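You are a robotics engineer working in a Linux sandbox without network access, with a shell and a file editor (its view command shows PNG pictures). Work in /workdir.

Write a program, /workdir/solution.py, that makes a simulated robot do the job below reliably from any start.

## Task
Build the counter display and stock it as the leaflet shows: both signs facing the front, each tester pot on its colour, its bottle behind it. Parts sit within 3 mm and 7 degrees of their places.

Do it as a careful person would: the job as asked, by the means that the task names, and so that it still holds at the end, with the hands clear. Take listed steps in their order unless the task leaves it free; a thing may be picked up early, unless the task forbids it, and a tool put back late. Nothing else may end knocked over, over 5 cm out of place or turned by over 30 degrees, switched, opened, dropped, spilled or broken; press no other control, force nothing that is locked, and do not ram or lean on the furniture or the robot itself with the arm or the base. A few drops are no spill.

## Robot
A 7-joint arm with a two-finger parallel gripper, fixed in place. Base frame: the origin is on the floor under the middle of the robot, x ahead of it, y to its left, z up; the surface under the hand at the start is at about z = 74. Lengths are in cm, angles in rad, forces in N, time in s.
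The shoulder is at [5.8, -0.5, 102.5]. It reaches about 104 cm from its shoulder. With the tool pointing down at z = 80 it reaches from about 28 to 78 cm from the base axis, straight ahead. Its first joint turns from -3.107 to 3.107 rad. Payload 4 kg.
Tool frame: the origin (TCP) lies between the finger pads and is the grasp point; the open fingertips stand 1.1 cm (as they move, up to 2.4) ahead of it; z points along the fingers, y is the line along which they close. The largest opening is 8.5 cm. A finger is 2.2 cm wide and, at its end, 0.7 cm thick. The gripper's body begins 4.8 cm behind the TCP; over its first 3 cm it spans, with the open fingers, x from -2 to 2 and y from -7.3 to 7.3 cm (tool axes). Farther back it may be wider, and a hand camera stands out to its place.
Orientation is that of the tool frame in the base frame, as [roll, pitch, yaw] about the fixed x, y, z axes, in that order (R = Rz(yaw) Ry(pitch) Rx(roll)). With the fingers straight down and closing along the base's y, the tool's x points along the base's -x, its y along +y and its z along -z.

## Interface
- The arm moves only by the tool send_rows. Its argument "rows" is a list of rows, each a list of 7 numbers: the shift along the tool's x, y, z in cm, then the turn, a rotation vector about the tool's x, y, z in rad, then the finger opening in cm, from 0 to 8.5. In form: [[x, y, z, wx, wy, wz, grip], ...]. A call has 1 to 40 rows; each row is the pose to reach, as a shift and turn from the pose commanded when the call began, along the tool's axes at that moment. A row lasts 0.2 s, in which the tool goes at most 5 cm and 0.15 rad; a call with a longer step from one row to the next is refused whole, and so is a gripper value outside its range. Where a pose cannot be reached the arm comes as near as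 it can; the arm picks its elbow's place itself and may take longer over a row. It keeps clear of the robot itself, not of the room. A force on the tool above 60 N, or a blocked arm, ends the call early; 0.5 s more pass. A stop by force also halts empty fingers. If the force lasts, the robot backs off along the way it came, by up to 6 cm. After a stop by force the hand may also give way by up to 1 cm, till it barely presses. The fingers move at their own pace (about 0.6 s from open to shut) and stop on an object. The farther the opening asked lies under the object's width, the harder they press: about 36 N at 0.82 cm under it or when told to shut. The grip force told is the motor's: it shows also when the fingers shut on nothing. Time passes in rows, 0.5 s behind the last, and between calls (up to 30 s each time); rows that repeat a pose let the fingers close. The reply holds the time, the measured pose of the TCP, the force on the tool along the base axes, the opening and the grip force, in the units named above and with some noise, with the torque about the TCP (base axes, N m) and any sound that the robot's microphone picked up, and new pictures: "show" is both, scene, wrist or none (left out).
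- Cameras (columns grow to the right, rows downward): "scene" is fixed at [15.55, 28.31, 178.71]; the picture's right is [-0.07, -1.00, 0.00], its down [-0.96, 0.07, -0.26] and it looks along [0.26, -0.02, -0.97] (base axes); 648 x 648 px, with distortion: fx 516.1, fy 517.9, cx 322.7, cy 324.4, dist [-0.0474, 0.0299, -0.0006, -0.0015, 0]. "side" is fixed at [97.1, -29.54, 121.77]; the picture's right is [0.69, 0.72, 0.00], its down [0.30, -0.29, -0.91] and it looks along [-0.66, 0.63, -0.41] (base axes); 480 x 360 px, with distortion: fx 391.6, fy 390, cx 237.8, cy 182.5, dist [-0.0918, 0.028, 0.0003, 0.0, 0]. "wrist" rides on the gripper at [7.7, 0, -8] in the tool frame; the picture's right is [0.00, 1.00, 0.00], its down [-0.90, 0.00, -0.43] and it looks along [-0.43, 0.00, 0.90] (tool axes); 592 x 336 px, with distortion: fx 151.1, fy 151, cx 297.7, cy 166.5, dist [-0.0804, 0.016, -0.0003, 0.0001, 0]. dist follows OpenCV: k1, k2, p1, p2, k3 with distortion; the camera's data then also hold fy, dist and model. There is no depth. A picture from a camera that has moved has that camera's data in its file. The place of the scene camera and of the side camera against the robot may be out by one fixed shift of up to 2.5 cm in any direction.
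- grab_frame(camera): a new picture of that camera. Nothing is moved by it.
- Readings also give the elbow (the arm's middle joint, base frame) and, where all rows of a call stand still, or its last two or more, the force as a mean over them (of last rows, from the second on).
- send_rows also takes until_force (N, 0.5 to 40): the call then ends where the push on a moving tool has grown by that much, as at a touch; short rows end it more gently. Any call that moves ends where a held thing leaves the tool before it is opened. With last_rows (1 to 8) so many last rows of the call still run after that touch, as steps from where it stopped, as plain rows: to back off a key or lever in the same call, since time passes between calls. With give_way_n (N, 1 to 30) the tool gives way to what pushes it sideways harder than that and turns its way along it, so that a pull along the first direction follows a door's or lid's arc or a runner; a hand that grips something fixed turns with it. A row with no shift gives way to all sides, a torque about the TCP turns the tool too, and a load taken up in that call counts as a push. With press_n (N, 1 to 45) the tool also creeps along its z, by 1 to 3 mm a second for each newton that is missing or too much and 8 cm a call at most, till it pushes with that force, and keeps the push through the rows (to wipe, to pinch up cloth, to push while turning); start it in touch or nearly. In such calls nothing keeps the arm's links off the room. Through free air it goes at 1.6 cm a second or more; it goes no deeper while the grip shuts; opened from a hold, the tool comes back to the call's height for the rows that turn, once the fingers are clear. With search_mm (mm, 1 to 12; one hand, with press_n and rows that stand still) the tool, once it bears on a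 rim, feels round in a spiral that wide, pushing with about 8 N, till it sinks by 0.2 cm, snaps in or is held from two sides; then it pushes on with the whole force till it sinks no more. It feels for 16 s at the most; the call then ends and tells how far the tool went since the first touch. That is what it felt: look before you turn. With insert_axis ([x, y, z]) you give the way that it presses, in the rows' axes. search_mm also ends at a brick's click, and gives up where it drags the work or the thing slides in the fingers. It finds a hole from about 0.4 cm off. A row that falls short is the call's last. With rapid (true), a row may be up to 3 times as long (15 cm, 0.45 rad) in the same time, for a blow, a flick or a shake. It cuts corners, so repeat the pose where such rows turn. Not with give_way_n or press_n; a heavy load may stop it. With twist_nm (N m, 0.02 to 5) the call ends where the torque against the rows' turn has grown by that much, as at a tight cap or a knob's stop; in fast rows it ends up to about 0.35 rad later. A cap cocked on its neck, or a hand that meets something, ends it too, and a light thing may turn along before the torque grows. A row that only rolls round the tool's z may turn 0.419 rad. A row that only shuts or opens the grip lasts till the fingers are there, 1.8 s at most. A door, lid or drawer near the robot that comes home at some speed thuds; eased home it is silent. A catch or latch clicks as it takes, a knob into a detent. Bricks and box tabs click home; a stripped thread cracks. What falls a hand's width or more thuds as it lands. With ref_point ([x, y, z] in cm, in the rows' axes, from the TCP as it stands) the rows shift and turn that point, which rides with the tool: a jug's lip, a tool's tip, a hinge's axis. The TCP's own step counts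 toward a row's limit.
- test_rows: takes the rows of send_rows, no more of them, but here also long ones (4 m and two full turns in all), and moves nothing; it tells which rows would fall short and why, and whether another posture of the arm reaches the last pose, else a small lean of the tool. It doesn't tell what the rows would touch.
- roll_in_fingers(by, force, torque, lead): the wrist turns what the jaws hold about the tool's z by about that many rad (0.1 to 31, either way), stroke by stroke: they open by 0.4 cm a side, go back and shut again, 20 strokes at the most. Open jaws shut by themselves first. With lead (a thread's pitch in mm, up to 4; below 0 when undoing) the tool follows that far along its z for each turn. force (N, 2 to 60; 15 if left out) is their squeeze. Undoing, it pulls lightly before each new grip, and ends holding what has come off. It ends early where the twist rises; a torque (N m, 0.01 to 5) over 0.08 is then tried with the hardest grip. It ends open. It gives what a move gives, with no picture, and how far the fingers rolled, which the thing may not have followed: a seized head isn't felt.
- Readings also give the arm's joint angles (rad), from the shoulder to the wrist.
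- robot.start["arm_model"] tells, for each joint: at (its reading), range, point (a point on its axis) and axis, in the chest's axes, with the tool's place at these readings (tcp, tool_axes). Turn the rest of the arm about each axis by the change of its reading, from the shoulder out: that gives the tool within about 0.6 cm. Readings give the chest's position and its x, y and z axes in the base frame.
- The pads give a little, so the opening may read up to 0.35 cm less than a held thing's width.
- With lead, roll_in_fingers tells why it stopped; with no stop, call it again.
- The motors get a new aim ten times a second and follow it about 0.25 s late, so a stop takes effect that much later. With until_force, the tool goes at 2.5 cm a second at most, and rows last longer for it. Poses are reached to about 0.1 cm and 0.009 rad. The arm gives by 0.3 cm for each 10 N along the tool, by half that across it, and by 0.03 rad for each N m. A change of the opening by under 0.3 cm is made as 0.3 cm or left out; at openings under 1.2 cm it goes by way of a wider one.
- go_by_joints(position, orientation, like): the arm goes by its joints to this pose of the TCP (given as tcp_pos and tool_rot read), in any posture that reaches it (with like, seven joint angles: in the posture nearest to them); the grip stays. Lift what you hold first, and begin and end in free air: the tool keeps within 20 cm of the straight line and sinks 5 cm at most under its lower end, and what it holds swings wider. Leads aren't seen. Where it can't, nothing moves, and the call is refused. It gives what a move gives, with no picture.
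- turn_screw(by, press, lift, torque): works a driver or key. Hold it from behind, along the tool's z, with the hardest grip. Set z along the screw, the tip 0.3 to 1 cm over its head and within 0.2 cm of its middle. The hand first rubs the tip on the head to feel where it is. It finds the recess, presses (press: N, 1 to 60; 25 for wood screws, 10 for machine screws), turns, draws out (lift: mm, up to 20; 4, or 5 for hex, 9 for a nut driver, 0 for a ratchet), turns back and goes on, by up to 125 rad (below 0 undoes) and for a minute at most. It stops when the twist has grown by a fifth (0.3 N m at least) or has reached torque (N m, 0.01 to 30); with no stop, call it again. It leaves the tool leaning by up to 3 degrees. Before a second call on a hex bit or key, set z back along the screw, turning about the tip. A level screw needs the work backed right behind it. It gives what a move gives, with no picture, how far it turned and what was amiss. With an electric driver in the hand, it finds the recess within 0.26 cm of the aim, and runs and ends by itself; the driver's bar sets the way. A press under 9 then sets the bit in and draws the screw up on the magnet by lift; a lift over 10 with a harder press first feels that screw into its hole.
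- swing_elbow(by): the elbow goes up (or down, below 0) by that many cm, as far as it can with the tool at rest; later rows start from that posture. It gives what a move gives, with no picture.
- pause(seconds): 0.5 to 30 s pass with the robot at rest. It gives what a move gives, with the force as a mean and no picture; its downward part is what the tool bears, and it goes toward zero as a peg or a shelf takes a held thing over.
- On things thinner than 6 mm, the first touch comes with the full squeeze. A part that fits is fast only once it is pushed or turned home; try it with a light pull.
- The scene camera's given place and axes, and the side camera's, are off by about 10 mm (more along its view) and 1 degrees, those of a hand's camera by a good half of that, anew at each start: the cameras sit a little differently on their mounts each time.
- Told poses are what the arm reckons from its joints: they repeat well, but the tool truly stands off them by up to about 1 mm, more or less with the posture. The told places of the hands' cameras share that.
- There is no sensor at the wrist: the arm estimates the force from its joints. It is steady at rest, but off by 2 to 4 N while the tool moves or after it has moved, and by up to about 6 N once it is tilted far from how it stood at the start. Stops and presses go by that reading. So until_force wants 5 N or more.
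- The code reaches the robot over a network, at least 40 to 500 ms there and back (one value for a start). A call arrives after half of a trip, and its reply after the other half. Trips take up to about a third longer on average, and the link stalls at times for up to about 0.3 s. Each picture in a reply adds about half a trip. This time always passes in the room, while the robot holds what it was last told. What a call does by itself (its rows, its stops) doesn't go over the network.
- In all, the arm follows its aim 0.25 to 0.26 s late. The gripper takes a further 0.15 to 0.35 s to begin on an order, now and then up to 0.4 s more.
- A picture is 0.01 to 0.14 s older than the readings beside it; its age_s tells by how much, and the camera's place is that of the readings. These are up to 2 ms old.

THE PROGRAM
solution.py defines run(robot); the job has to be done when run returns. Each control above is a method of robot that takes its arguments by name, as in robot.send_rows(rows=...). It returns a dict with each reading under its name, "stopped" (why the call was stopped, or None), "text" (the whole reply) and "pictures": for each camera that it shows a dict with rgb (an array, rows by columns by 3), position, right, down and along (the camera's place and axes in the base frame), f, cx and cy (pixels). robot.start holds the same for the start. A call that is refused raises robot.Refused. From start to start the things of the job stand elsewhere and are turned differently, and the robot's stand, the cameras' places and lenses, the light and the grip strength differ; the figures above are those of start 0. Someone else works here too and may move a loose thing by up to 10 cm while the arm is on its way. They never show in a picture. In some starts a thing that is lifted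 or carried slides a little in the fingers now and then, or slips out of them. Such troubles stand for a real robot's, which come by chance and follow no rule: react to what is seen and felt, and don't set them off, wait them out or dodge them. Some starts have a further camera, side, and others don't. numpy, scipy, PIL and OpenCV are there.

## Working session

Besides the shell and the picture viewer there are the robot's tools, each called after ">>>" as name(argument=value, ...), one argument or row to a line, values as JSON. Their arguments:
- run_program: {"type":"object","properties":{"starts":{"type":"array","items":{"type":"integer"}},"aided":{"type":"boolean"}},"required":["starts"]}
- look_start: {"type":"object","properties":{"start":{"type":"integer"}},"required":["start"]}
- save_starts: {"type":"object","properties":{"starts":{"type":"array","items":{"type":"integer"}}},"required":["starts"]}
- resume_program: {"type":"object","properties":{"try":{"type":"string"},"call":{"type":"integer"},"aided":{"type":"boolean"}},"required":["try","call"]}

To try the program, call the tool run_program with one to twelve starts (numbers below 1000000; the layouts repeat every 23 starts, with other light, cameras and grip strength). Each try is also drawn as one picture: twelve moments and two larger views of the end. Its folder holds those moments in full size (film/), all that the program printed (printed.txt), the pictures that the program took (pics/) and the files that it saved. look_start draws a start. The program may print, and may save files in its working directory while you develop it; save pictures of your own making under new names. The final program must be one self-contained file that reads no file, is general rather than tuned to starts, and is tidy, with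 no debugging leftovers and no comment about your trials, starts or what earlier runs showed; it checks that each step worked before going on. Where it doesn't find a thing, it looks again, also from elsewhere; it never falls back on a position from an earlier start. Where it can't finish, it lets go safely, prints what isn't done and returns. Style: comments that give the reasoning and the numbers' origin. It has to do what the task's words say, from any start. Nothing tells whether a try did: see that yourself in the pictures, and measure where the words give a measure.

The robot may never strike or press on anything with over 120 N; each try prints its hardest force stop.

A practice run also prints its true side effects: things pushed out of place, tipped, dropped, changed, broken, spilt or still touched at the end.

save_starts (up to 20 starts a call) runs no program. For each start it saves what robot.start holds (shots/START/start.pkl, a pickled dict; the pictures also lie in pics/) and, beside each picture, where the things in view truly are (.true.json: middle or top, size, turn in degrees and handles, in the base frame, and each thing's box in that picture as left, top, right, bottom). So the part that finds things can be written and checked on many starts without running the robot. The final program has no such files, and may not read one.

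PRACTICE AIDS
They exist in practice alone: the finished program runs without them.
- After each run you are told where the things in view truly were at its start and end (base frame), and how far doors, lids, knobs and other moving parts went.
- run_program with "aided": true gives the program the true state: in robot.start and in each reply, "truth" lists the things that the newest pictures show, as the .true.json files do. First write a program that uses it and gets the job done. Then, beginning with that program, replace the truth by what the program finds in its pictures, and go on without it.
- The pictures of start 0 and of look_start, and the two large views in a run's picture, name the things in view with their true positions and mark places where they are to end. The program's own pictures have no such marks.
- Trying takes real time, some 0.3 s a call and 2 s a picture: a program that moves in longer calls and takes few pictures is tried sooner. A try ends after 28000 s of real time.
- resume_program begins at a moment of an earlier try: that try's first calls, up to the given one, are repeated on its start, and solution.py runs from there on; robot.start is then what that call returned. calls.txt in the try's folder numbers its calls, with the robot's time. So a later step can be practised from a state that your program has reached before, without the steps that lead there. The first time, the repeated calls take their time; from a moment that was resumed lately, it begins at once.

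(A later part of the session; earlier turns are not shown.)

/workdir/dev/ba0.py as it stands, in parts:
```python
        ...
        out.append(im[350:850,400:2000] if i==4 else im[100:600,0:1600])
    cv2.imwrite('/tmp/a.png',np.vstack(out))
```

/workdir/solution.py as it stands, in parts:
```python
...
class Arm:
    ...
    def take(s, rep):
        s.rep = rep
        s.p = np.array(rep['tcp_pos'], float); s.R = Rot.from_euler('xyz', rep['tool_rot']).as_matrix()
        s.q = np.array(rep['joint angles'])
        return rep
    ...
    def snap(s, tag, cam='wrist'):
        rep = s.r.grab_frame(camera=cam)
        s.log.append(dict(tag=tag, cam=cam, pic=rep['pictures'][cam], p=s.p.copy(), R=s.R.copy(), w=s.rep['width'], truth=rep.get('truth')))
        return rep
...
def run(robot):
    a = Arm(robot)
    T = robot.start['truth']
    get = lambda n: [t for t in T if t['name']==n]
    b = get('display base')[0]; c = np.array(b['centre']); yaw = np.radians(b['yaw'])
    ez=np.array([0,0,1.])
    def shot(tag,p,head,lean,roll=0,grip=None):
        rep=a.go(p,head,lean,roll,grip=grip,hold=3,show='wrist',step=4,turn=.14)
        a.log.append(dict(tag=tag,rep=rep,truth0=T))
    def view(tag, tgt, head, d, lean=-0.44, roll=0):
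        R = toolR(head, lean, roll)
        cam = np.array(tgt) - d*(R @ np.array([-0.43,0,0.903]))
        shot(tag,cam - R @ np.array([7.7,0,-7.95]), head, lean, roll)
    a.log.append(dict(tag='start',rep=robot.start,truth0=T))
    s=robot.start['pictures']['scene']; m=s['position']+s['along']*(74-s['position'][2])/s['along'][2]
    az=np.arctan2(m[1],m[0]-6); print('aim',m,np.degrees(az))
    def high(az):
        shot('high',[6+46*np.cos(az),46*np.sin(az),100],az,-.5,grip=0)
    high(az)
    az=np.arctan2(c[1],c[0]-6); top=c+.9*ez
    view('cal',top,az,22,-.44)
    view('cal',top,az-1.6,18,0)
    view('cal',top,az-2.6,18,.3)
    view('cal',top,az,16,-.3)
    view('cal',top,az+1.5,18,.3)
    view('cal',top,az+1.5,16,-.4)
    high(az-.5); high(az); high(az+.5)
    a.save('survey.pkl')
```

```bash
cd /workdir
cd dev; cat > p1_geom.py <<'EOF'
import itertools

import cv2
import numpy as np
from scipy.ndimage import gaussian_filter1d, maximum_filter
from scipy.optimize import least_squares, linear_sum_assignment
from scipy.spatial.transform import Rotation

inv, norm = np.linalg.inv, np.linalg.norm
UP = np.array([0.0, 0.0, 1.0])


# ---------------------------------------------------------------- poses (4 x 4, cm)

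def pose(at=(0, 0, 0), yaw=0.0, pitch=0.0, roll=0.0):
    T = np.eye(4)
    T[:3, :3] = Rotation.from_euler("xyz", [roll, pitch, yaw]).as_matrix()
    T[:3, 3] = at
    return T


def twist(v):
    """The pose for a shift v[:3] and a rotation vector v[3:6]."""
    T = pose(v[:3])
    T[:3, :3] = Rotation.from_rotvec(v[3:6]).as_matrix()
    return T


def untwist(T):
    return np.r_[T[:3, 3], Rotation.from_matrix(T[:3, :3]).as_rotvec()]


def apply(T, points):
    return np.asarray(points) @ T[:3, :3].T + T[:3, 3]


def raised(T, dz):
    return pose((0, 0, dz)) @ T


def yaw_of(T):
    return np.arctan2(T[1, 0], T[0, 0])


def tilt_of(T):
    return np.arccos(np.clip(T[2, 2], -1, 1))


def wrap(angle):
    return (angle + np.pi) % (2 * np.pi) - np.pi


def unit(v):
    return v / np.maximum(norm(v, axis=-1, keepdims=True), 1e-9)


# ---------------------------------------------------------------- shapes

class Solid:
    """A box, or a cylinder about z, given by its middle and its size."""

    def __init__(self, middle, size, is_round=False):
        self.middle, self.half, self.is_round = np.array(middle, float), np.array(size) / 2, is_round

    def distance(self, points):
        """Signed distance of the points from the surface."""
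        d = np.abs(points - self.middle)
        if self.is_round:
            d = np.stack([np.hypot(d[..., 0], d[..., 1]), d[..., 2]], -1) - self.half[1:]
        else:
            d = d - self.half
        return norm(np.maximum(d, 0), axis=-1) + np.minimum(d.max(-1), 0)

    def blocks(self, eye, points, grow=0.0, upto=1.0):
        """Which rays from the eye meet the solid within `upto` times the way to the points."""
        start, ray, half = eye - self.middle, points - eye + 1e-9, self.half + grow
        a, b = (-half - start) / ray, (half - start) / ray
        enter, leave = np.minimum(a, b).max(-1), np.maximum(a, b).min(-1)
        if self.is_round:
            rr = (ray[..., :2] ** 2).sum(-1)
            nearest = -(ray[..., :2] @ start[:2]) / rr
            chord = nearest ** 2 - (start[:2] @ start[:2] - half[0] ** 2) / rr
            root = np.where(chord > 0, np.sqrt(np.abs(chord)), -1.0)
            enter, leave = np.maximum(enter, nearest - root), np.minimum(leave, nearest + root)
        return (enter < leave) & (enter < upto) & (leave > 0)

    def wires(self, eye):
        """Points and tangents of all lines that may form the outline seen from the eye."""
        points, tangents = [], []
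        if self.is_round:
            toward = eye - self.middle
            graze = np.arccos(min(1.0, self.half[0] / max(np.hypot(*toward[:2]), 1e-6)))
            for s in (-1, 1):
                ring = around(28)
                points.append(ring * self.half[0] + s * self.half[2] * UP)
                tangents.append(np.cross(UP, ring))
                a = np.arctan2(toward[1], toward[0]) + s * graze
                line = spread(2 * self.half[2])[:, None] * UP
                points.append(line + self.half[0] * np.array([np.cos(a), np.sin(a), 0]))
                tangents.append(np.tile(UP, (len(line), 1)))
        else:
            for k, s, t in itertools.product(range(3), (-1, 1), (-1, 1)):
                line = spread(2 * self.half[k])[:, None] * np.eye(3)[k]
                points.append(line + np.roll([0, s, t], k) * self.half)
                tangents.append(np.tile(np.eye(3)[k], (len(line), 1)))
        return np.vstack(points) + self.middle, np.vstack(tangents)


def spread(length):
    """Places along a line; they keep off its corners, which the lens's blur rounds."""
    n = int(np.clip(length / 0.3, 2, 28))
    return np.linspace(-1, 1, n) * max(length / 2 - 0.2, length / 8)


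def around(n):
    a = np.arange(n) * 2 * np.pi / n
    return np.stack([np.cos(a), np.sin(a), 0 * a], 1)


def rectangle(middle, width, height, sign, across=(0, 1, 0)):
    """Points on a rectangle, and at each the way from its brighter to its darker side."""
    x, y = np.array([1.0, 0, 0]), np.array(across, float)
    points, ways = [], []
    for s, (a, la, b, lb) in itertools.product((-1, 1), ((x, width, y, height), (y, height, x, width))):
        line = spread(la)[:, None] * a + s * b * lb / 2 + middle
        points.append(line)
        ways.append(np.tile(sign * s * b, (len(line), 1)))
    return np.vstack(points), np.vstack(ways)


def circle(middle, diameter, sign):
    return around(20) * diameter / 2 + middle, sign * around(20)


class Shape:
    """A part's model. Its origin is the middle of its underside, x runs along it, its front is -y.

    `rims` are lines of known contrast on the face whose normal is `face`; `holes` are cut out of
    the top; `period` is the turn about z after which the part is the same (0: any turn).
    """

    def __init__(self, name, solids, period, rims=(), face=UP, holes=(), outlined=True):
        self.name, self.solids, self.period = name, solids, period
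        self.face, self.holes, self.outlined = np.array(face, float), holes, outlined
        self.rims = [np.vstack([r[k] for r in rims] + [np.zeros((0, 3))]) for k in (0, 1)]
        self.top = max(solids, key=lambda s: s.middle[2] + s.half[2])
        self.height = self.top.middle[2] + self.top.half[2]
        self.half = np.max([s.half for s in solids], axis=0)
        self.skin = np.vstack([s.wires(np.array([9.0, 0, 0]))[0][::2] for s in solids])

    def blocks(self, eye, points, grow=0.0, upto=1.0):
        return np.any([s.blocks(eye, points, grow, upto) for s in self.solids], axis=0)

    def distance(self, points):
        return np.min([s.distance(points) for s in self.solids], axis=0)

    def edges(self, eye):
        """The edges seen from the eye: points, tangents, ways outward, and which are darker outward."""
        points, ways = self.rims
        facing = unit(eye - points) @ self.face > 0.25  # seen flatter, neighbouring rims run together
        points, ways = points[facing], ways[facing]
        tangents, signed = np.cross(self.face, ways), np.ones(len(points), bool)
        if self.outlined:
            p, t = (np.vstack(a) for a in zip(*(s.wires(eye) for s in self.solids)))
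            out = unit(np.cross(t, p - eye))
            plus, minus = (self.blocks(eye, p + s * 0.02 * out, upto=9) for s in (1, -1))
            out[plus] *= -1
            keep = plus != minus
            points, tangents = np.vstack([points, p[keep]]), np.vstack([tangents, t[keep]])
            ways, signed = np.vstack([ways, out[keep]]), np.r_[signed, np.zeros(keep.sum(), bool)]
        return points, tangents, ways, signed


# The kit's sizes, measured in close views of the hand camera. Each hole is about 0.06 cm wider
# than what goes into it.
PITCH, SLOT_X = 4.8, 12.8  # from well to well; from the middle to a side's slot
BASE_SLOT_Y, BASE_WELL_Y, BASE_GROOVE_Y = 4.3, -2.6, -6.3
STEP_WELL_Y, STEP_GROOVE_Y = -0.9, 1.8


def board(name, size, slot_y, well_y, well, groove_y, groove):
    top = size[2]
    holes = [Solid((s * SLOT_X, slot_y, top), (0.86, 3.66, 1)) for s in (-1, 1)]
    holes.append(Solid((0, groove_y, top), (*groove, 1)))
    holes += [Solid((i * PITCH, well_y, top), (well, well, 1), True) for i in range(-2, 3)]
    rims = [rectangle((0, 0, top), *size[:2], 1)]
    rims += [circle(h.middle, 2 * h.half[0], -1) if h.is_round else rectangle(h.middle, *2 * h.half[:2], -1)
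             for h in holes]
    return Shape(name, [Solid((0, 0, top / 2), size)], 2 * np.pi, rims, holes=holes, outlined=False)


def sign_board(name, size, margin):
    """A white board with a dark print on its front."""
    print_rim = rectangle((0, -size[1] / 2, size[2] / 2), size[0] - 2 * margin, size[2] - 2 * margin, -1, UP)
    return Shape(name, [Solid((0, 0, size[2] / 2), size)], 2 * np.pi, [print_rim], face=(0, -1, 0))


def drum(diameter, low, high):
    return Solid((0, 0, (low + high) / 2), (diameter, diameter, high - low), True)


BASE = board("base", (29, 15, 1.8), BASE_SLOT_Y, BASE_WELL_Y, 3.56, BASE_GROOVE_Y, (12.13, 0.48))
STEP = board("step", (28.6, 5.6, 1.4), 0, STEP_WELL_Y, 2.72, STEP_GROOVE_Y, (20.13, 0.56))
SIDE = Shape("side", [Solid((0, 0, 3.25), (5.4, 0.8, 4.5)), Solid((0, 0, 3.25), (3.6, 0.8, 6.5))], np.pi)
HEADER = sign_board("header board", (20, 0.5, 12.6), 0.05)
SIGN = sign_board("front sign", (12, 0.4, 2.9), 0.12)
POT = Shape("pot", [drum(3.4, 0, 2.2), drum(3.5, 2.2, 3.2)], 0, [circle((0, 0, 3.2), 3.5, 1)])
BOTTLE = Shape("bottle", [drum(2.6, 0, 5.3), drum(2.1, 5.3, 7.2)], 0, [circle((0, 0, 7.2), 2.1, 1)])


def tip_ahead(opening):
    """How far the fingertips stand ahead of the TCP: 1.1 cm when open, 2.4 when shut, on a 5.75 cm link."""
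    return 1.1 + np.sqrt(5.75 ** 2 - (opening / 2 - 0.57) ** 2) - 4.4


def hand_shape(opening):
    """The gripper in the tool frame, from its given sizes and its outline in the side camera."""
    tip, half = tip_ahead(opening), opening / 2
    solids = [Solid((0, 0, -7.8), (4, 13.2 + opening / 6, 6)), Solid((0, 0, -19), (8.4, 8.4, 20), True),
              Solid((-4.7, 0, -8.5), (2.2, 3.4, 4)), Solid((8.4, 0, -9.7), (3.8, 3.4, 3.6)),
              Solid((6.3, 0, -15), (4.6, 9.4, 3.4))]
    for s in (-1, 1):
        solids += [Solid((0, s * (half + 0.35), tip - 1.9), (2.2, 0.7, 3.8)),
                   Solid((0, s * (half + 1.0), tip - 2.2), (1.5, 0.7, 3.2)),
                   Solid((0, s * (half + 0.6), tip - 5.3), (3.9, 1.6, 3.4)),
                   Solid((0, s * (half + 2.5), tip - 5.6), (2.6, 2.2, 3.2))]
    return Shape("hand", solids, 2 * np.pi)


class Thing:
    """A part in the room: its shape, where it was last seen and, for a tester, its colour."""

    def __init__(self, shape, place=None, hue=None):
        self.shape, self.place, self.hue = shape, place, hue
EOF
cat > p2_vision.py <<'EOF'


# ---------------------------------------------------------------- seeing

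class Lens:
    """A camera's told data and the corrections to them: mount (6), focal length, centre (2), bloom."""

    def __init__(self, picture, carrier):
        told = np.eye(4)
        told[:3] = np.stack([picture[k] for k in ("right", "down", "along", "position")], 1)
        self.told = inv(carrier) @ twist(untwist(told))
        self.focal = np.array([picture["f"], picture.get("fy", picture["f"])])
        self.centre = np.array([picture["cx"], picture["cy"]])
        self.dist = picture.get("dist", np.zeros(5))
        self.correct(np.zeros(10))

    def correct(self, fix):
        self.fix, self.mount = fix, self.told @ twist(fix)

    def project(self, points):
        """Pixels of points in the camera's frame; what is behind or far aside lands off the picture."""
        depth = np.maximum(points[..., 2], 1e-3)
        x, y = np.clip(points[..., 0] / depth, -3, 3), np.clip(points[..., 1] / depth, -3, 3)
        k1, k2, p1, p2, k3 = self.dist
        rr = x * x + y * y
        gain = 1 + rr * (k1 + rr * (k2 + rr * k3))
        bent = np.stack([x * gain + 2 * p1 * x * y + p2 * (rr + 2 * x * x),
                         y * gain + p1 * (rr + 2 * y * y) + 2 * p2 * x * y], -1)
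        return bent * self.focal * (1 + self.fix[6]) + self.centre + self.fix[7:9]


class View:
    """A picture with the pose of what carries its camera, and what stood in front of it."""

    def __init__(self, picture, lens, carrier, screens):
        self.rgb, self.lens, self.carrier, self.screens = picture["rgb"], lens, carrier, screens

    @property
    def camera(self):
        return self.carrier @ self.lens.mount

    def project(self, points):
        return self.lens.project(apply(inv(self.camera), points))

    def sample(self, pixels):
        """Colours at a 2-d array of pixels."""
        pixels = np.clip(pixels, -9, 9999).astype(np.float32)
        return cv2.remap(self.rgb.astype(np.float32), pixels[..., 0], pixels[..., 1], cv2.INTER_CUBIC,
                         borderMode=cv2.BORDER_REPLICATE)

    def sees(self, points, others=()):
        """Which points lie in the picture with neither the robot nor another thing in front."""
        pixels = self.project(points)
        free = ((pixels > 5) & (pixels < np.array(self.rgb.shape[1::-1]) - 6)).all(-1)
        for things, grow, upto in ((self.screens, 0.2, 1.0), (others, 0.06, 0.985)):
            for thing in things:
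                back = inv(thing.place)
                free &= ~thing.shape.blocks(apply(back, self.camera[:3, 3]), apply(back, points), grow, upto)
        return free


class Match:
    """A shape's edges paired with the edges found within `reach` pixels of them in one view."""

    def __init__(self, view, shape, place, reach, others=()):
        points, tangents, ways, signed = shape.edges(apply(inv(place), view.camera[:3, 3]))
        seen = view.sees(apply(place, points), others)
        self.view, self.points, self.expected = view, points[seen], int(seen.sum())
        self.found = self.normals = np.zeros((0, 2))
        self.fall = np.zeros(0)
        if not self.expected:
            return
        at, along, out = (view.project(apply(place, self.points + 0.02 * d))
                          for d in (0, tangents[seen], ways[seen]))
        along = unit(along - at)
        normals = along[:, ::-1] * [1, -1]
        normals *= np.sign(((out - at) * normals).sum(1))[:, None]
        steps = np.arange(-reach - 1.5, reach + 1.51, 0.25)
        lines = at[:, None] + steps[:, None] * normals[:, None]
        profile = np.mean([view.sample(lines + k * along[:, None]) for k in (-0.8, 0, 0.8)], axis=0)
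        slope = gaussian_filter1d(profile, 2, axis=1, order=1) * 4  # grey levels a pixel
        strength = norm(slope, axis=2)
        peak = (strength == maximum_filter(strength, (1, 3))) & (np.abs(steps) <= reach)
        peak &= ~(signed[seen, None] & (slope[..., 0] > 0))
        # Grain reaches about 4 levels a pixel. Among clear edges the nearest wins.
        merit = (peak & (strength > 6)) * np.minimum(strength, 25) * np.exp(-(steps / reach) ** 2)
        i = np.flatnonzero(merit.max(1) > 0)
        j = merit[i].argmax(1)
        a, b, c = (strength[i, j + k] for k in (-1, 0, 1))
        offset = steps[j] + 0.125 * (a - c) / np.minimum(a - 2 * b + c, -1e-6)
        self.points, self.normals = self.points[i], normals[i]
        self.found = at[i] + offset[:, None] * self.normals
        self.fall = -slope[i, j].sum(1) / b / np.sqrt(3)  # 1 where it gets darker outward

    def misses(self, place):
        """Pixels from each found edge to the model's. Bright faces bloom a little over dark ones."""
        gap = ((self.view.project(apply(place, self.points)) - self.found) * self.normals).sum(1)
        return gap + self.view.lens.fix[9] * self.fall


FLAT = np.array([2, 2, 0.05, 0.003, 0.003, 0.3])  # how far a thing that stands level may be off, cm and rad


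class Fit:
    """A shape's pose fitted to the edges in some views.

    `slack` is the doubt in the guess along and about the shape's own axes. `support` is the share
    of the edges due to be seen that were found in place; `doubt` is what is left of the slack.
    """

    def __init__(self, shape, guess, views, slack=FLAT, reaches=(5, 3, 2, 1.5), others=()):
        slack = np.array(slack, float) * [1, 1, 1, 1, 1, 1 if shape.period else 1e-6]
        v = np.zeros(6)
        for reach in reaches:
            matches = [Match(view, shape, guess @ twist(v), reach, others) for view in views]
            for scale in (reach / 2, reach / 4, reach / 5):
                miss, *moved = (np.concatenate([m.misses(place) for m in matches])
                                for place in [guess @ twist(v + d) for d in np.vstack([np.zeros(6), 1e-4 * np.eye(6)])])
                slopes = (np.array(moved) - miss) / 1e-4
                # Neighbouring points share their errors, so each counts as good to one pixel only.
                weighed = slopes / (1 + (miss / scale) ** 2)
                normal = weighed @ slopes.T + np.diag(slack ** -2)
                v = v - np.linalg.solve(normal, weighed @ miss + v / slack ** 2)
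        self.place, self.doubt = guess @ twist(v), np.sqrt(np.diag(inv(normal)))
        self.count = int(sum((np.abs(m.misses(self.place)) < 0.7).sum() for m in matches))
        self.support = self.count / max(sum(m.expected for m in matches), 20)


def calibrate(lens, place, views, reaches):
    """Corrects the lens so that all views agree on the level base; gives the base's pose.

    Views with the hand turned and leaning tell the mount's errors from the base's place.
    """
    slack = np.array([1, 1, 1.5, 0.015, 0.015, 0.015, 0.004, 1.5, 1.5, 0.3, 9, 9, 1, 0.3])
    x = np.r_[lens.fix, np.zeros(4)]

    def settle(x):
        lens.correct(x[:10].copy())
        return place @ pose(x[10:13], x[13])

    def misses(x, matches):
        base = settle(x)
        return np.concatenate([m.misses(base) for m in matches] + [x / slack])

    for reach in reaches:
        base = settle(x)
        matches = [Match(view, BASE, base, reach) for view in views]
        x = least_squares(misses, x, args=(matches,), loss="cauchy", f_scale=reach / 4, x_scale=slack,
                          max_nfev=8).x
    return settle(x)


def hue_of(rgb):
    """The colour less its grey, as a complex number: its angle is the hue, its size the saturation."""
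    r, g, b = rgb[..., 0], rgb[..., 1], rgb[..., 2]
    return (r - (g + b) / 2 + 0.866j * (g - b)) / (rgb.max(-1) + 30)


def likeness(thing, rgb):
    """A value that is higher on the thing's top than around it; 1 is a clear contrast."""
    if thing.hue is not None:
        turned = hue_of(rgb) * np.exp(-1j * thing.hue)
        return np.maximum(turned.real - 1.5 * np.abs(turned.imag), 0) / 0.04
    if thing.shape.holes:
        return (2.5 * rgb[..., 0] - 1.5 * rgb[..., 2]) / 25  # wood: bright, and more red than blue
    return rgb.min(-1) / 15  # white


def candidates(thing, level, views, middle, radius, count):
    """The likeliest upright poses, best first, of a thing that stands at height `level`.

    The views are laid onto the plane of its top, where they agree on that top only; the top's
    outline is then compared with every place and turn.
    """
    shape, cell = thing.shape, 0.3 if thing.shape.holes else 0.2
    blur = 1.3 if shape.holes else 0.9

    def outline(picture):
        return cv2.GaussianBlur(picture, (0, 0), blur) - cv2.GaussianBlur(picture, (0, 0), 3 * blur)

    def plane(extent, z):
        line = np.arange(-int(extent / cell), int(extent / cell) + 1) * cell
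        return np.stack([*np.meshgrid(line, line), np.full((len(line),) * 2, z)], -1)

    ground = plane(radius + shape.half[0], level + shape.height) + [middle[0], middle[1], 0]
    total, weight = 0, 0.5
    for view in views:
        free = cv2.resize(view.sees(ground[::4, ::4]).astype(np.float32), ground.shape[:2])
        total = total + free * np.tanh(outline(likeness(thing, view.sample(view.project(ground)))))
        weight = weight + free
    evidence = (total / weight).astype(np.float32)
    stencil = plane(np.hypot(*shape.top.half[:2]) + 1.5, shape.height - 0.01)
    inside = shape.top.distance(stencil * [1, 1, 0] + shape.top.middle)
    for hole in shape.holes:
        inside = np.maximum(inside, -hole.distance(stencil))
    stencil = outline(np.clip(0.5 - inside / cell, 0, 1).astype(np.float32))
    stencil /= np.abs(stencil).sum()
    # Between two turns the ends move by 2 cells. A board's holes tell its front, a plate's top does not.
    span = shape.period if shape.holes else min(shape.period, np.pi)
    yaws = np.arange(0, span + 1e-3, 2 * cell / shape.top.half[0])
    best, best_yaw = np.full(evidence.shape, -1, np.float32), np.zeros(evidence.shape)
    for yaw in yaws:
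        turn = cv2.getRotationMatrix2D((len(stencil) // 2,) * 2, -np.degrees(yaw), 1)
        score = cv2.filter2D(evidence, -1, cv2.warpAffine(stencil, turn, stencil.shape), borderType=0)
        best_yaw[score > best] = yaw
        best = np.maximum(best, score)
    peaks = np.argwhere((best == maximum_filter(best, int(2.4 / cell))) & (best > 0.05))
    peaks = sorted(map(tuple, peaks), key=lambda k: -best[k])[:count]
    return [(pose((*ground[k][:2], level), best_yaw[k]), best[k]) for k in peaks]
EOF
cat > t_common.py <<'EOF'
import pickle,glob,sys,time
exec(open('/workdir/dev/p1_geom.py').read()+open('/workdir/dev/p2_vision.py').read())
np.set_printoptions(precision=3,suppress=True,linewidth=200)
def toolof(rep): r=rep['tool_rot']; return pose(rep['tcp_pos'],r[2],r[1],r[0])
def mkview(rep,lens): T=toolof(rep); return View(rep['pictures']['wrist'],lens,T,[Thing(hand_shape(rep['width']),T)])
def draw(view,items,f=3,others=(),crop=None):
    im=cv2.resize(view.rgb[...,::-1],None,fx=f,fy=f,interpolation=cv2.INTER_CUBIC); allp=[]
    for shape,T in items:
        P=apply(T,shape.edges(apply(inv(T),view.camera[:3,3]))[0])
        if not len(P): continue
        s=view.sees(P,others); U=view.project(P); allp.append(U)
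        for u,o in zip(U,s): cv2.circle(im,tuple(np.round((np.clip(u,-50,2000)+.5)*f-.5).astype(int)),1,(0,0,255) if o else (255,128,0),-1)
    if crop:
        U=np.vstack(allp); c=(U.min(0)+U.max(0))/2*f; im=cv2.getRectSubPix(im,crop,(float(c[0]),float(c[1])))
    return im
def tile(ims,n,name='/tmp/a.png'):
    ims=list(ims)
    while len(ims)%n: ims.append(ims[0]*0)
    cv2.imwrite(name,np.vstack([np.hstack(ims[i:i+n]) for i in range(0,len(ims),n)]))
EOF
cat > t_cal.py <<'EOF'
from t_common import *
out={}
for f in sorted(glob.glob('../runs/005_*/survey.pkl')):
    L=pickle.load(open(f,'rb')); tr=L[0]['truth0']; b=[t for t in tr if t['name']=='display base'][0]
    lens=Lens(L[0]['rep']['pictures']['wrist'],toolof(L[0]['rep'])); V=[mkview(l['rep'],lens) for l in L]
    t0=time.time(); c=candidates(Thing(BASE),74,[V[1]],V[1].camera[:3,3],40,3); t1=time.time()
    fits=[Fit(BASE,T,[V[1]],[2,2,2,.02,.02,.1]) for T,s in c]
    F=max(fits,key=lambda f:f.support)
    T=pose(F.place[:3,3],yaw_of(F.place))
    for k in range(2,8): T=calibrate(lens,T,V[1:k+1],(8,4,2) if k<5 else (3,1.5))
    print(f[8:19],[round(float(s),2) for _,s in c],[round(f.support,2) for f in fits],'err',T[:3,3]+[0,0,.9]-b['centre'],round(np.degrees(wrap(yaw_of(T)-np.radians(b['yaw']))),1),'%.1f %.1f'%(t1-t0,time.time()-t1))
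    print('    ',lens.fix,lens.mount[:3,3])
    ff=[Fit(BASE,T,[v],reaches=(2,1.5)) for v in V[1:]]
    print('    ',np.array([norm((f.place-T)[:2,3]) for f in ff]),np.round([f.support for f in ff],2))
    out[f]=(lens.fix,T)
pickle.dump(out,open('cal.pkl','wb'))
EOF
python3 t_cal.py
```

```text
Traceback (most recent call last):
  File "/workdir/dev/t_cal.py", line 8, in <module>
    F=max(fits,key=lambda f:f.support)
ValueError: max() iterable argument is empty
```

```bash
cd /workdir && ls -la . dev && cat dev/p1_geom.py
```

```text
.:
total 36
drwxr-xr-x  7 agent agent 4096 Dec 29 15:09 .
drwxr-xr-x 22 root  root  4096 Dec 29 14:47 ..
drwxr-xr-x  2 agent agent 4096 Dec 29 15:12 dev
drwxr-xr-x  2 agent agent 4096 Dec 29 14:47 pics
drwxr-xr-x 14 agent agent 4096 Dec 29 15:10 runs
drwxr-xr-x 42 agent agent 4096 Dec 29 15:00 shots
-rw-r--r--  1 agent agent 3905 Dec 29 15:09 solution.py
drwxr-xr-x  3 agent agent 4096 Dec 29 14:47 start0

dev:
total 19428
drwxr-xr-x 2 agent agent     4096 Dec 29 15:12 .
drwxr-xr-x 7 agent agent     4096 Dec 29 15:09 ..
-rw-r--r-- 1 agent agent      471 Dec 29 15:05 ba0.pkl
-rw-r--r-- 1 agent agent     4728 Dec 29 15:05 ba0.py
-rw-r--r-- 1 agent agent      564 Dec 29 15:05 ba1.py
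-rw-r--r-- 1 agent agent 19826585 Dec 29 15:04 explore0.pkl
-rw-r--r-- 1 agent agent     2644 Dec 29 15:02 lib0.py
-rw-r--r-- 1 agent agent    10113 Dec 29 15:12 p1_geom.py
-rw-r--r-- 1 agent agent    10412 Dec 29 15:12 p2_vision.py
-rw-r--r-- 1 agent agent     1093 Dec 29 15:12 t_cal.py
-rw-r--r-- 1 agent agent     1159 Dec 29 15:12 t_common.py
-rw-r--r-- 1 agent agent      743 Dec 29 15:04 v0.py
import itertools

import cv2
import numpy as np
from scipy.ndimage import gaussian_filter1d, maximum_filter
from scipy.optimize import least_squares, linear_sum_assignment
from scipy.spatial.transform import Rotation

inv, norm = np.linalg.inv, np.linalg.norm
UP = np.array([0.0, 0.0, 1.0])


# ---------------------------------------------------------------- poses (4 x 4, cm)

def pose(at=(0, 0, 0), yaw=0.0, pitch=0.0, roll=0.0):
    T = np.eye(4)
    T[:3, :3] = Rotation.from_euler("xyz", [roll, pitch, yaw]).as_matrix()
    T[:3, 3] = at
    return T


def twist(v):
    """The pose for a shift v[:3] and a rotation vector v[3:6]."""
    T = pose(v[:3])
    T[:3, :3] = Rotation.from_rotvec(v[3:6]).as_matrix()
    return T


def untwist(T):
    return np.r_[T[:3, 3], Rotation.from_matrix(T[:3, :3]).as_rotvec()]


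def apply(T, points):
    return np.asarray(points) @ T[:3, :3].T + T[:3, 3]


def raised(T, dz):
    return pose((0, 0, dz)) @ T


def yaw_of(T):
    return np.arctan2(T[1, 0], T[0, 0])


def tilt_of(T):
    return np.arccos(np.clip(T[2, 2], -1, 1))


def wrap(angle):
    return (angle + np.pi) % (2 * np.pi) - np.pi


def unit(v):
    return v / np.maximum(norm(v, axis=-1, keepdims=True), 1e-9)


# ---------------------------------------------------------------- shapes

class Solid:
    """A box, or a cylinder about z, given by its middle and its size."""

    def __init__(self, middle, size, is_round=False):
        self.middle, self.half, self.is_round = np.array(middle, float), np.array(size) / 2, is_round

    def distance(self, points):
        """Signed distance of the points from the surface."""
        d = np.abs(points - self.middle)
        if self.is_round:
            d = np.stack([np.hypot(d[..., 0], d[..., 1]), d[..., 2]], -1) - self.half[1:]
        else:
            d = d - self.half
        return norm(np.maximum(d, 0), axis=-1) + np.minimum(d.max(-1), 0)

    def blocks(self, eye, points, grow=0.0, upto=1.0):
        """Which rays from the eye meet the solid within `upto` times the way to the points."""
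        start, ray, half = eye - self.middle, points - eye + 1e-9, self.half + grow
        a, b = (-half - start) / ray, (half - start) / ray
        enter, leave = np.minimum(a, b).max(-1), np.maximum(a, b).min(-1)
        if self.is_round:
            rr = (ray[..., :2] ** 2).sum(-1)
            nearest = -(ray[..., :2] @ start[:2]) / rr
            chord = nearest ** 2 - (start[:2] @ start[:2] - half[0] ** 2) / rr
            root = np.where(chord > 0, np.sqrt(np.abs(chord)), -1.0)
            enter, leave = np.maximum(enter, nearest - root), np.minimum(leave, nearest + root)
        return (enter < leave) & (enter < upto) & (leave > 0)

    def wires(self, eye):
        """Points and tangents of all lines that may form the outline seen from the eye."""
        points, tangents = [], []
        if self.is_round:
            toward = eye - self.middle
            graze = np.arccos(min(1.0, self.half[0] / max(np.hypot(*toward[:2]), 1e-6)))
            for s in (-1, 1):
                ring = around(28)
                points.append(ring * self.half[0] + s * self.half[2] * UP)
                tangents.append(np.cross(UP, ring))
                a = np.arctan2(toward[1], toward[0]) + s * graze
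                line = spread(2 * self.half[2])[:, None] * UP
                points.append(line + self.half[0] * np.array([np.cos(a), np.sin(a), 0]))
                tangents.append(np.tile(UP, (len(line), 1)))
        else:
            for k, s, t in itertools.product(range(3), (-1, 1), (-1, 1)):
                line = spread(2 * self.half[k])[:, None] * np.eye(3)[k]
                points.append(line + np.roll([0, s, t], k) * self.half)
                tangents.append(np.tile(np.eye(3)[k], (len(line), 1)))
        return np.vstack(points) + self.middle, np.vstack(tangents)


def spread(length):
    """Places along a line; they keep off its corners, which the lens's blur rounds."""
    n = int(np.clip(length / 0.3, 2, 28))
    return np.linspace(-1, 1, n) * max(length / 2 - 0.2, length / 8)


def around(n):
    a = np.arange(n) * 2 * np.pi / n
    return np.stack([np.cos(a), np.sin(a), 0 * a], 1)


def rectangle(middle, width, height, sign, across=(0, 1, 0)):
    """Points on a rectangle, and at each the way from its brighter to its darker side."""
    x, y = np.array([1.0, 0, 0]), np.array(across, float)
    points, ways = [], []
    for s, (a, la, b, lb) in itertools.product((-1, 1), ((x, width, y, height), (y, height, x, width))):
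        line = spread(la)[:, None] * a + s * b * lb / 2 + middle
        points.append(line)
        ways.append(np.tile(sign * s * b, (len(line), 1)))
    return np.vstack(points), np.vstack(ways)


def circle(middle, diameter, sign):
    return around(20) * diameter / 2 + middle, sign * around(20)


class Shape:
    """A part's model. Its origin is the middle of its underside, x runs along it, its front is -y.

    `rims` are lines of known contrast on the face whose normal is `face`; `holes` are cut out of
    the top; `period` is the turn about z after which the part is the same (0: any turn).
    """

    def __init__(self, name, solids, period, rims=(), face=UP, holes=(), outlined=True):
        self.name, self.solids, self.period = name, solids, period
        self.face, self.holes, self.outlined = np.array(face, float), holes, outlined
        self.rims = [np.vstack([r[k] for r in rims] + [np.zeros((0, 3))]) for k in (0, 1)]
        self.top = max(solids, key=lambda s: s.middle[2] + s.half[2])
        self.height = self.top.middle[2] + self.top.half[2]
        self.half = np.max([s.half for s in solids], axis=0)
        self.skin = np.vstack([s.wires(np.array([9.0, 0, 0]))[0][::2] for s in solids])

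    def blocks(self, eye, points, grow=0.0, upto=1.0):
        return np.any([s.blocks(eye, points, grow, upto) for s in self.solids], axis=0)

    def distance(self, points):
        return np.min([s.distance(points) for s in self.solids], axis=0)

    def edges(self, eye):
        """The edges seen from the eye: points, tangents, ways outward, and which are darker outward."""
        points, ways = self.rims
        facing = unit(eye - points) @ self.face > 0.25  # seen flatter, neighbouring rims run together
        points, ways = points[facing], ways[facing]
        tangents, signed = np.cross(self.face, ways), np.ones(len(points), bool)
        if self.outlined:
            p, t = (np.vstack(a) for a in zip(*(s.wires(eye) for s in self.solids)))
            out = unit(np.cross(t, p - eye))
            plus, minus = (self.blocks(eye, p + s * 0.02 * out, upto=9) for s in (1, -1))
            out[plus] *= -1
            keep = plus != minus
            points, tangents = np.vstack([points, p[keep]]), np.vstack([tangents, t[keep]])
            ways, signed = np.vstack([ways, out[keep]]), np.r_[signed, np.zeros(keep.sum(), bool)]
        return points, tangents, ways, signed


# The kit's sizes, measured in close views of the hand camera. Each hole is about 0.06 cm wider
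# than what goes into it.
PITCH, SLOT_X = 4.8, 12.8  # from well to well; from the middle to a side's slot
BASE_SLOT_Y, BASE_WELL_Y, BASE_GROOVE_Y = 4.3, -2.6, -6.3
STEP_WELL_Y, STEP_GROOVE_Y = -0.9, 1.8


def board(name, size, slot_y, well_y, well, groove_y, groove):
    top = size[2]
    holes = [Solid((s * SLOT_X, slot_y, top), (0.86, 3.66, 1)) for s in (-1, 1)]
    holes.append(Solid((0, groove_y, top), (*groove, 1)))
    holes += [Solid((i * PITCH, well_y, top), (well, well, 1), True) for i in range(-2, 3)]
    rims = [rectangle((0, 0, top), *size[:2], 1)]
    rims += [circle(h.middle, 2 * h.half[0], -1) if h.is_round else rectangle(h.middle, *2 * h.half[:2], -1)
             for h in holes]
    return Shape(name, [Solid((0, 0, top / 2), size)], 2 * np.pi, rims, holes=holes, outlined=False)


def sign_board(name, size, margin):
    """A white board with a dark print on its front."""
    print_rim = rectangle((0, -size[1] / 2, size[2] / 2), size[0] - 2 * margin, size[2] - 2 * margin, -1, UP)
    return Shape(name, [Solid((0, 0, size[2] / 2), size)], 2 * np.pi, [print_rim], face=(0, -1, 0))


def drum(diameter, low, high):
    return Solid((0, 0, (low + high) / 2), (diameter, diameter, high - low), True)


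BASE = board("base", (29, 15, 1.8), BASE_SLOT_Y, BASE_WELL_Y, 3.56, BASE_GROOVE_Y, (12.13, 0.48))
STEP = board("step", (28.6, 5.6, 1.4), 0, STEP_WELL_Y, 2.72, STEP_GROOVE_Y, (20.13, 0.56))
SIDE = Shape("side", [Solid((0, 0, 3.25), (5.4, 0.8, 4.5)), Solid((0, 0, 3.25), (3.6, 0.8, 6.5))], np.pi)
HEADER = sign_board("header board", (20, 0.5, 12.6), 0.05)
SIGN = sign_board("front sign", (12, 0.4, 2.9), 0.12)
POT = Shape("pot", [drum(3.4, 0, 2.2), drum(3.5, 2.2, 3.2)], 0, [circle((0, 0, 3.2), 3.5, 1)])
BOTTLE = Shape("bottle", [drum(2.6, 0, 5.3), drum(2.1, 5.3, 7.2)], 0, [circle((0, 0, 7.2), 2.1, 1)])


def tip_ahead(opening):
    """How far the fingertips stand ahead of the TCP: 1.1 cm when open, 2.4 when shut, on a 5.75 cm link."""
    return 1.1 + np.sqrt(5.75 ** 2 - (opening / 2 - 0.57) ** 2) - 4.4


def hand_shape(opening):
    """The gripper in the tool frame, from its given sizes and its outline in the side camera."""
    tip, half = tip_ahead(opening), opening / 2
    solids = [Solid((0, 0, -7.8), (4, 13.2 + opening / 6, 6)), Solid((0, 0, -19), (8.4, 8.4, 20), True),
              Solid((-4.7, 0, -8.5), (2.2, 3.4, 4)), Solid((8.4, 0, -9.7), (3.8, 3.4, 3.6)),
              Solid((6.3, 0, -15), (4.6, 9.4, 3.4))]
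    for s in (-1, 1):
        solids += [Solid((0, s * (half + 0.35), tip - 1.9), (2.2, 0.7, 3.8)),
                   Solid((0, s * (half + 1.0), tip - 2.2), (1.5, 0.7, 3.2)),
                   Solid((0, s * (half + 0.6), tip - 5.3), (3.9, 1.6, 3.4)),
                   Solid((0, s * (half + 2.5), tip - 5.6), (2.6, 2.2, 3.2))]
    return Shape("hand", solids, 2 * np.pi)


class Thing:
    """A part in the room: its shape, where it was last seen and, for a tester, its colour."""

    def __init__(self, shape, place=None, hue=None):
        self.shape, self.place, self.hue = shape, place, hue
```

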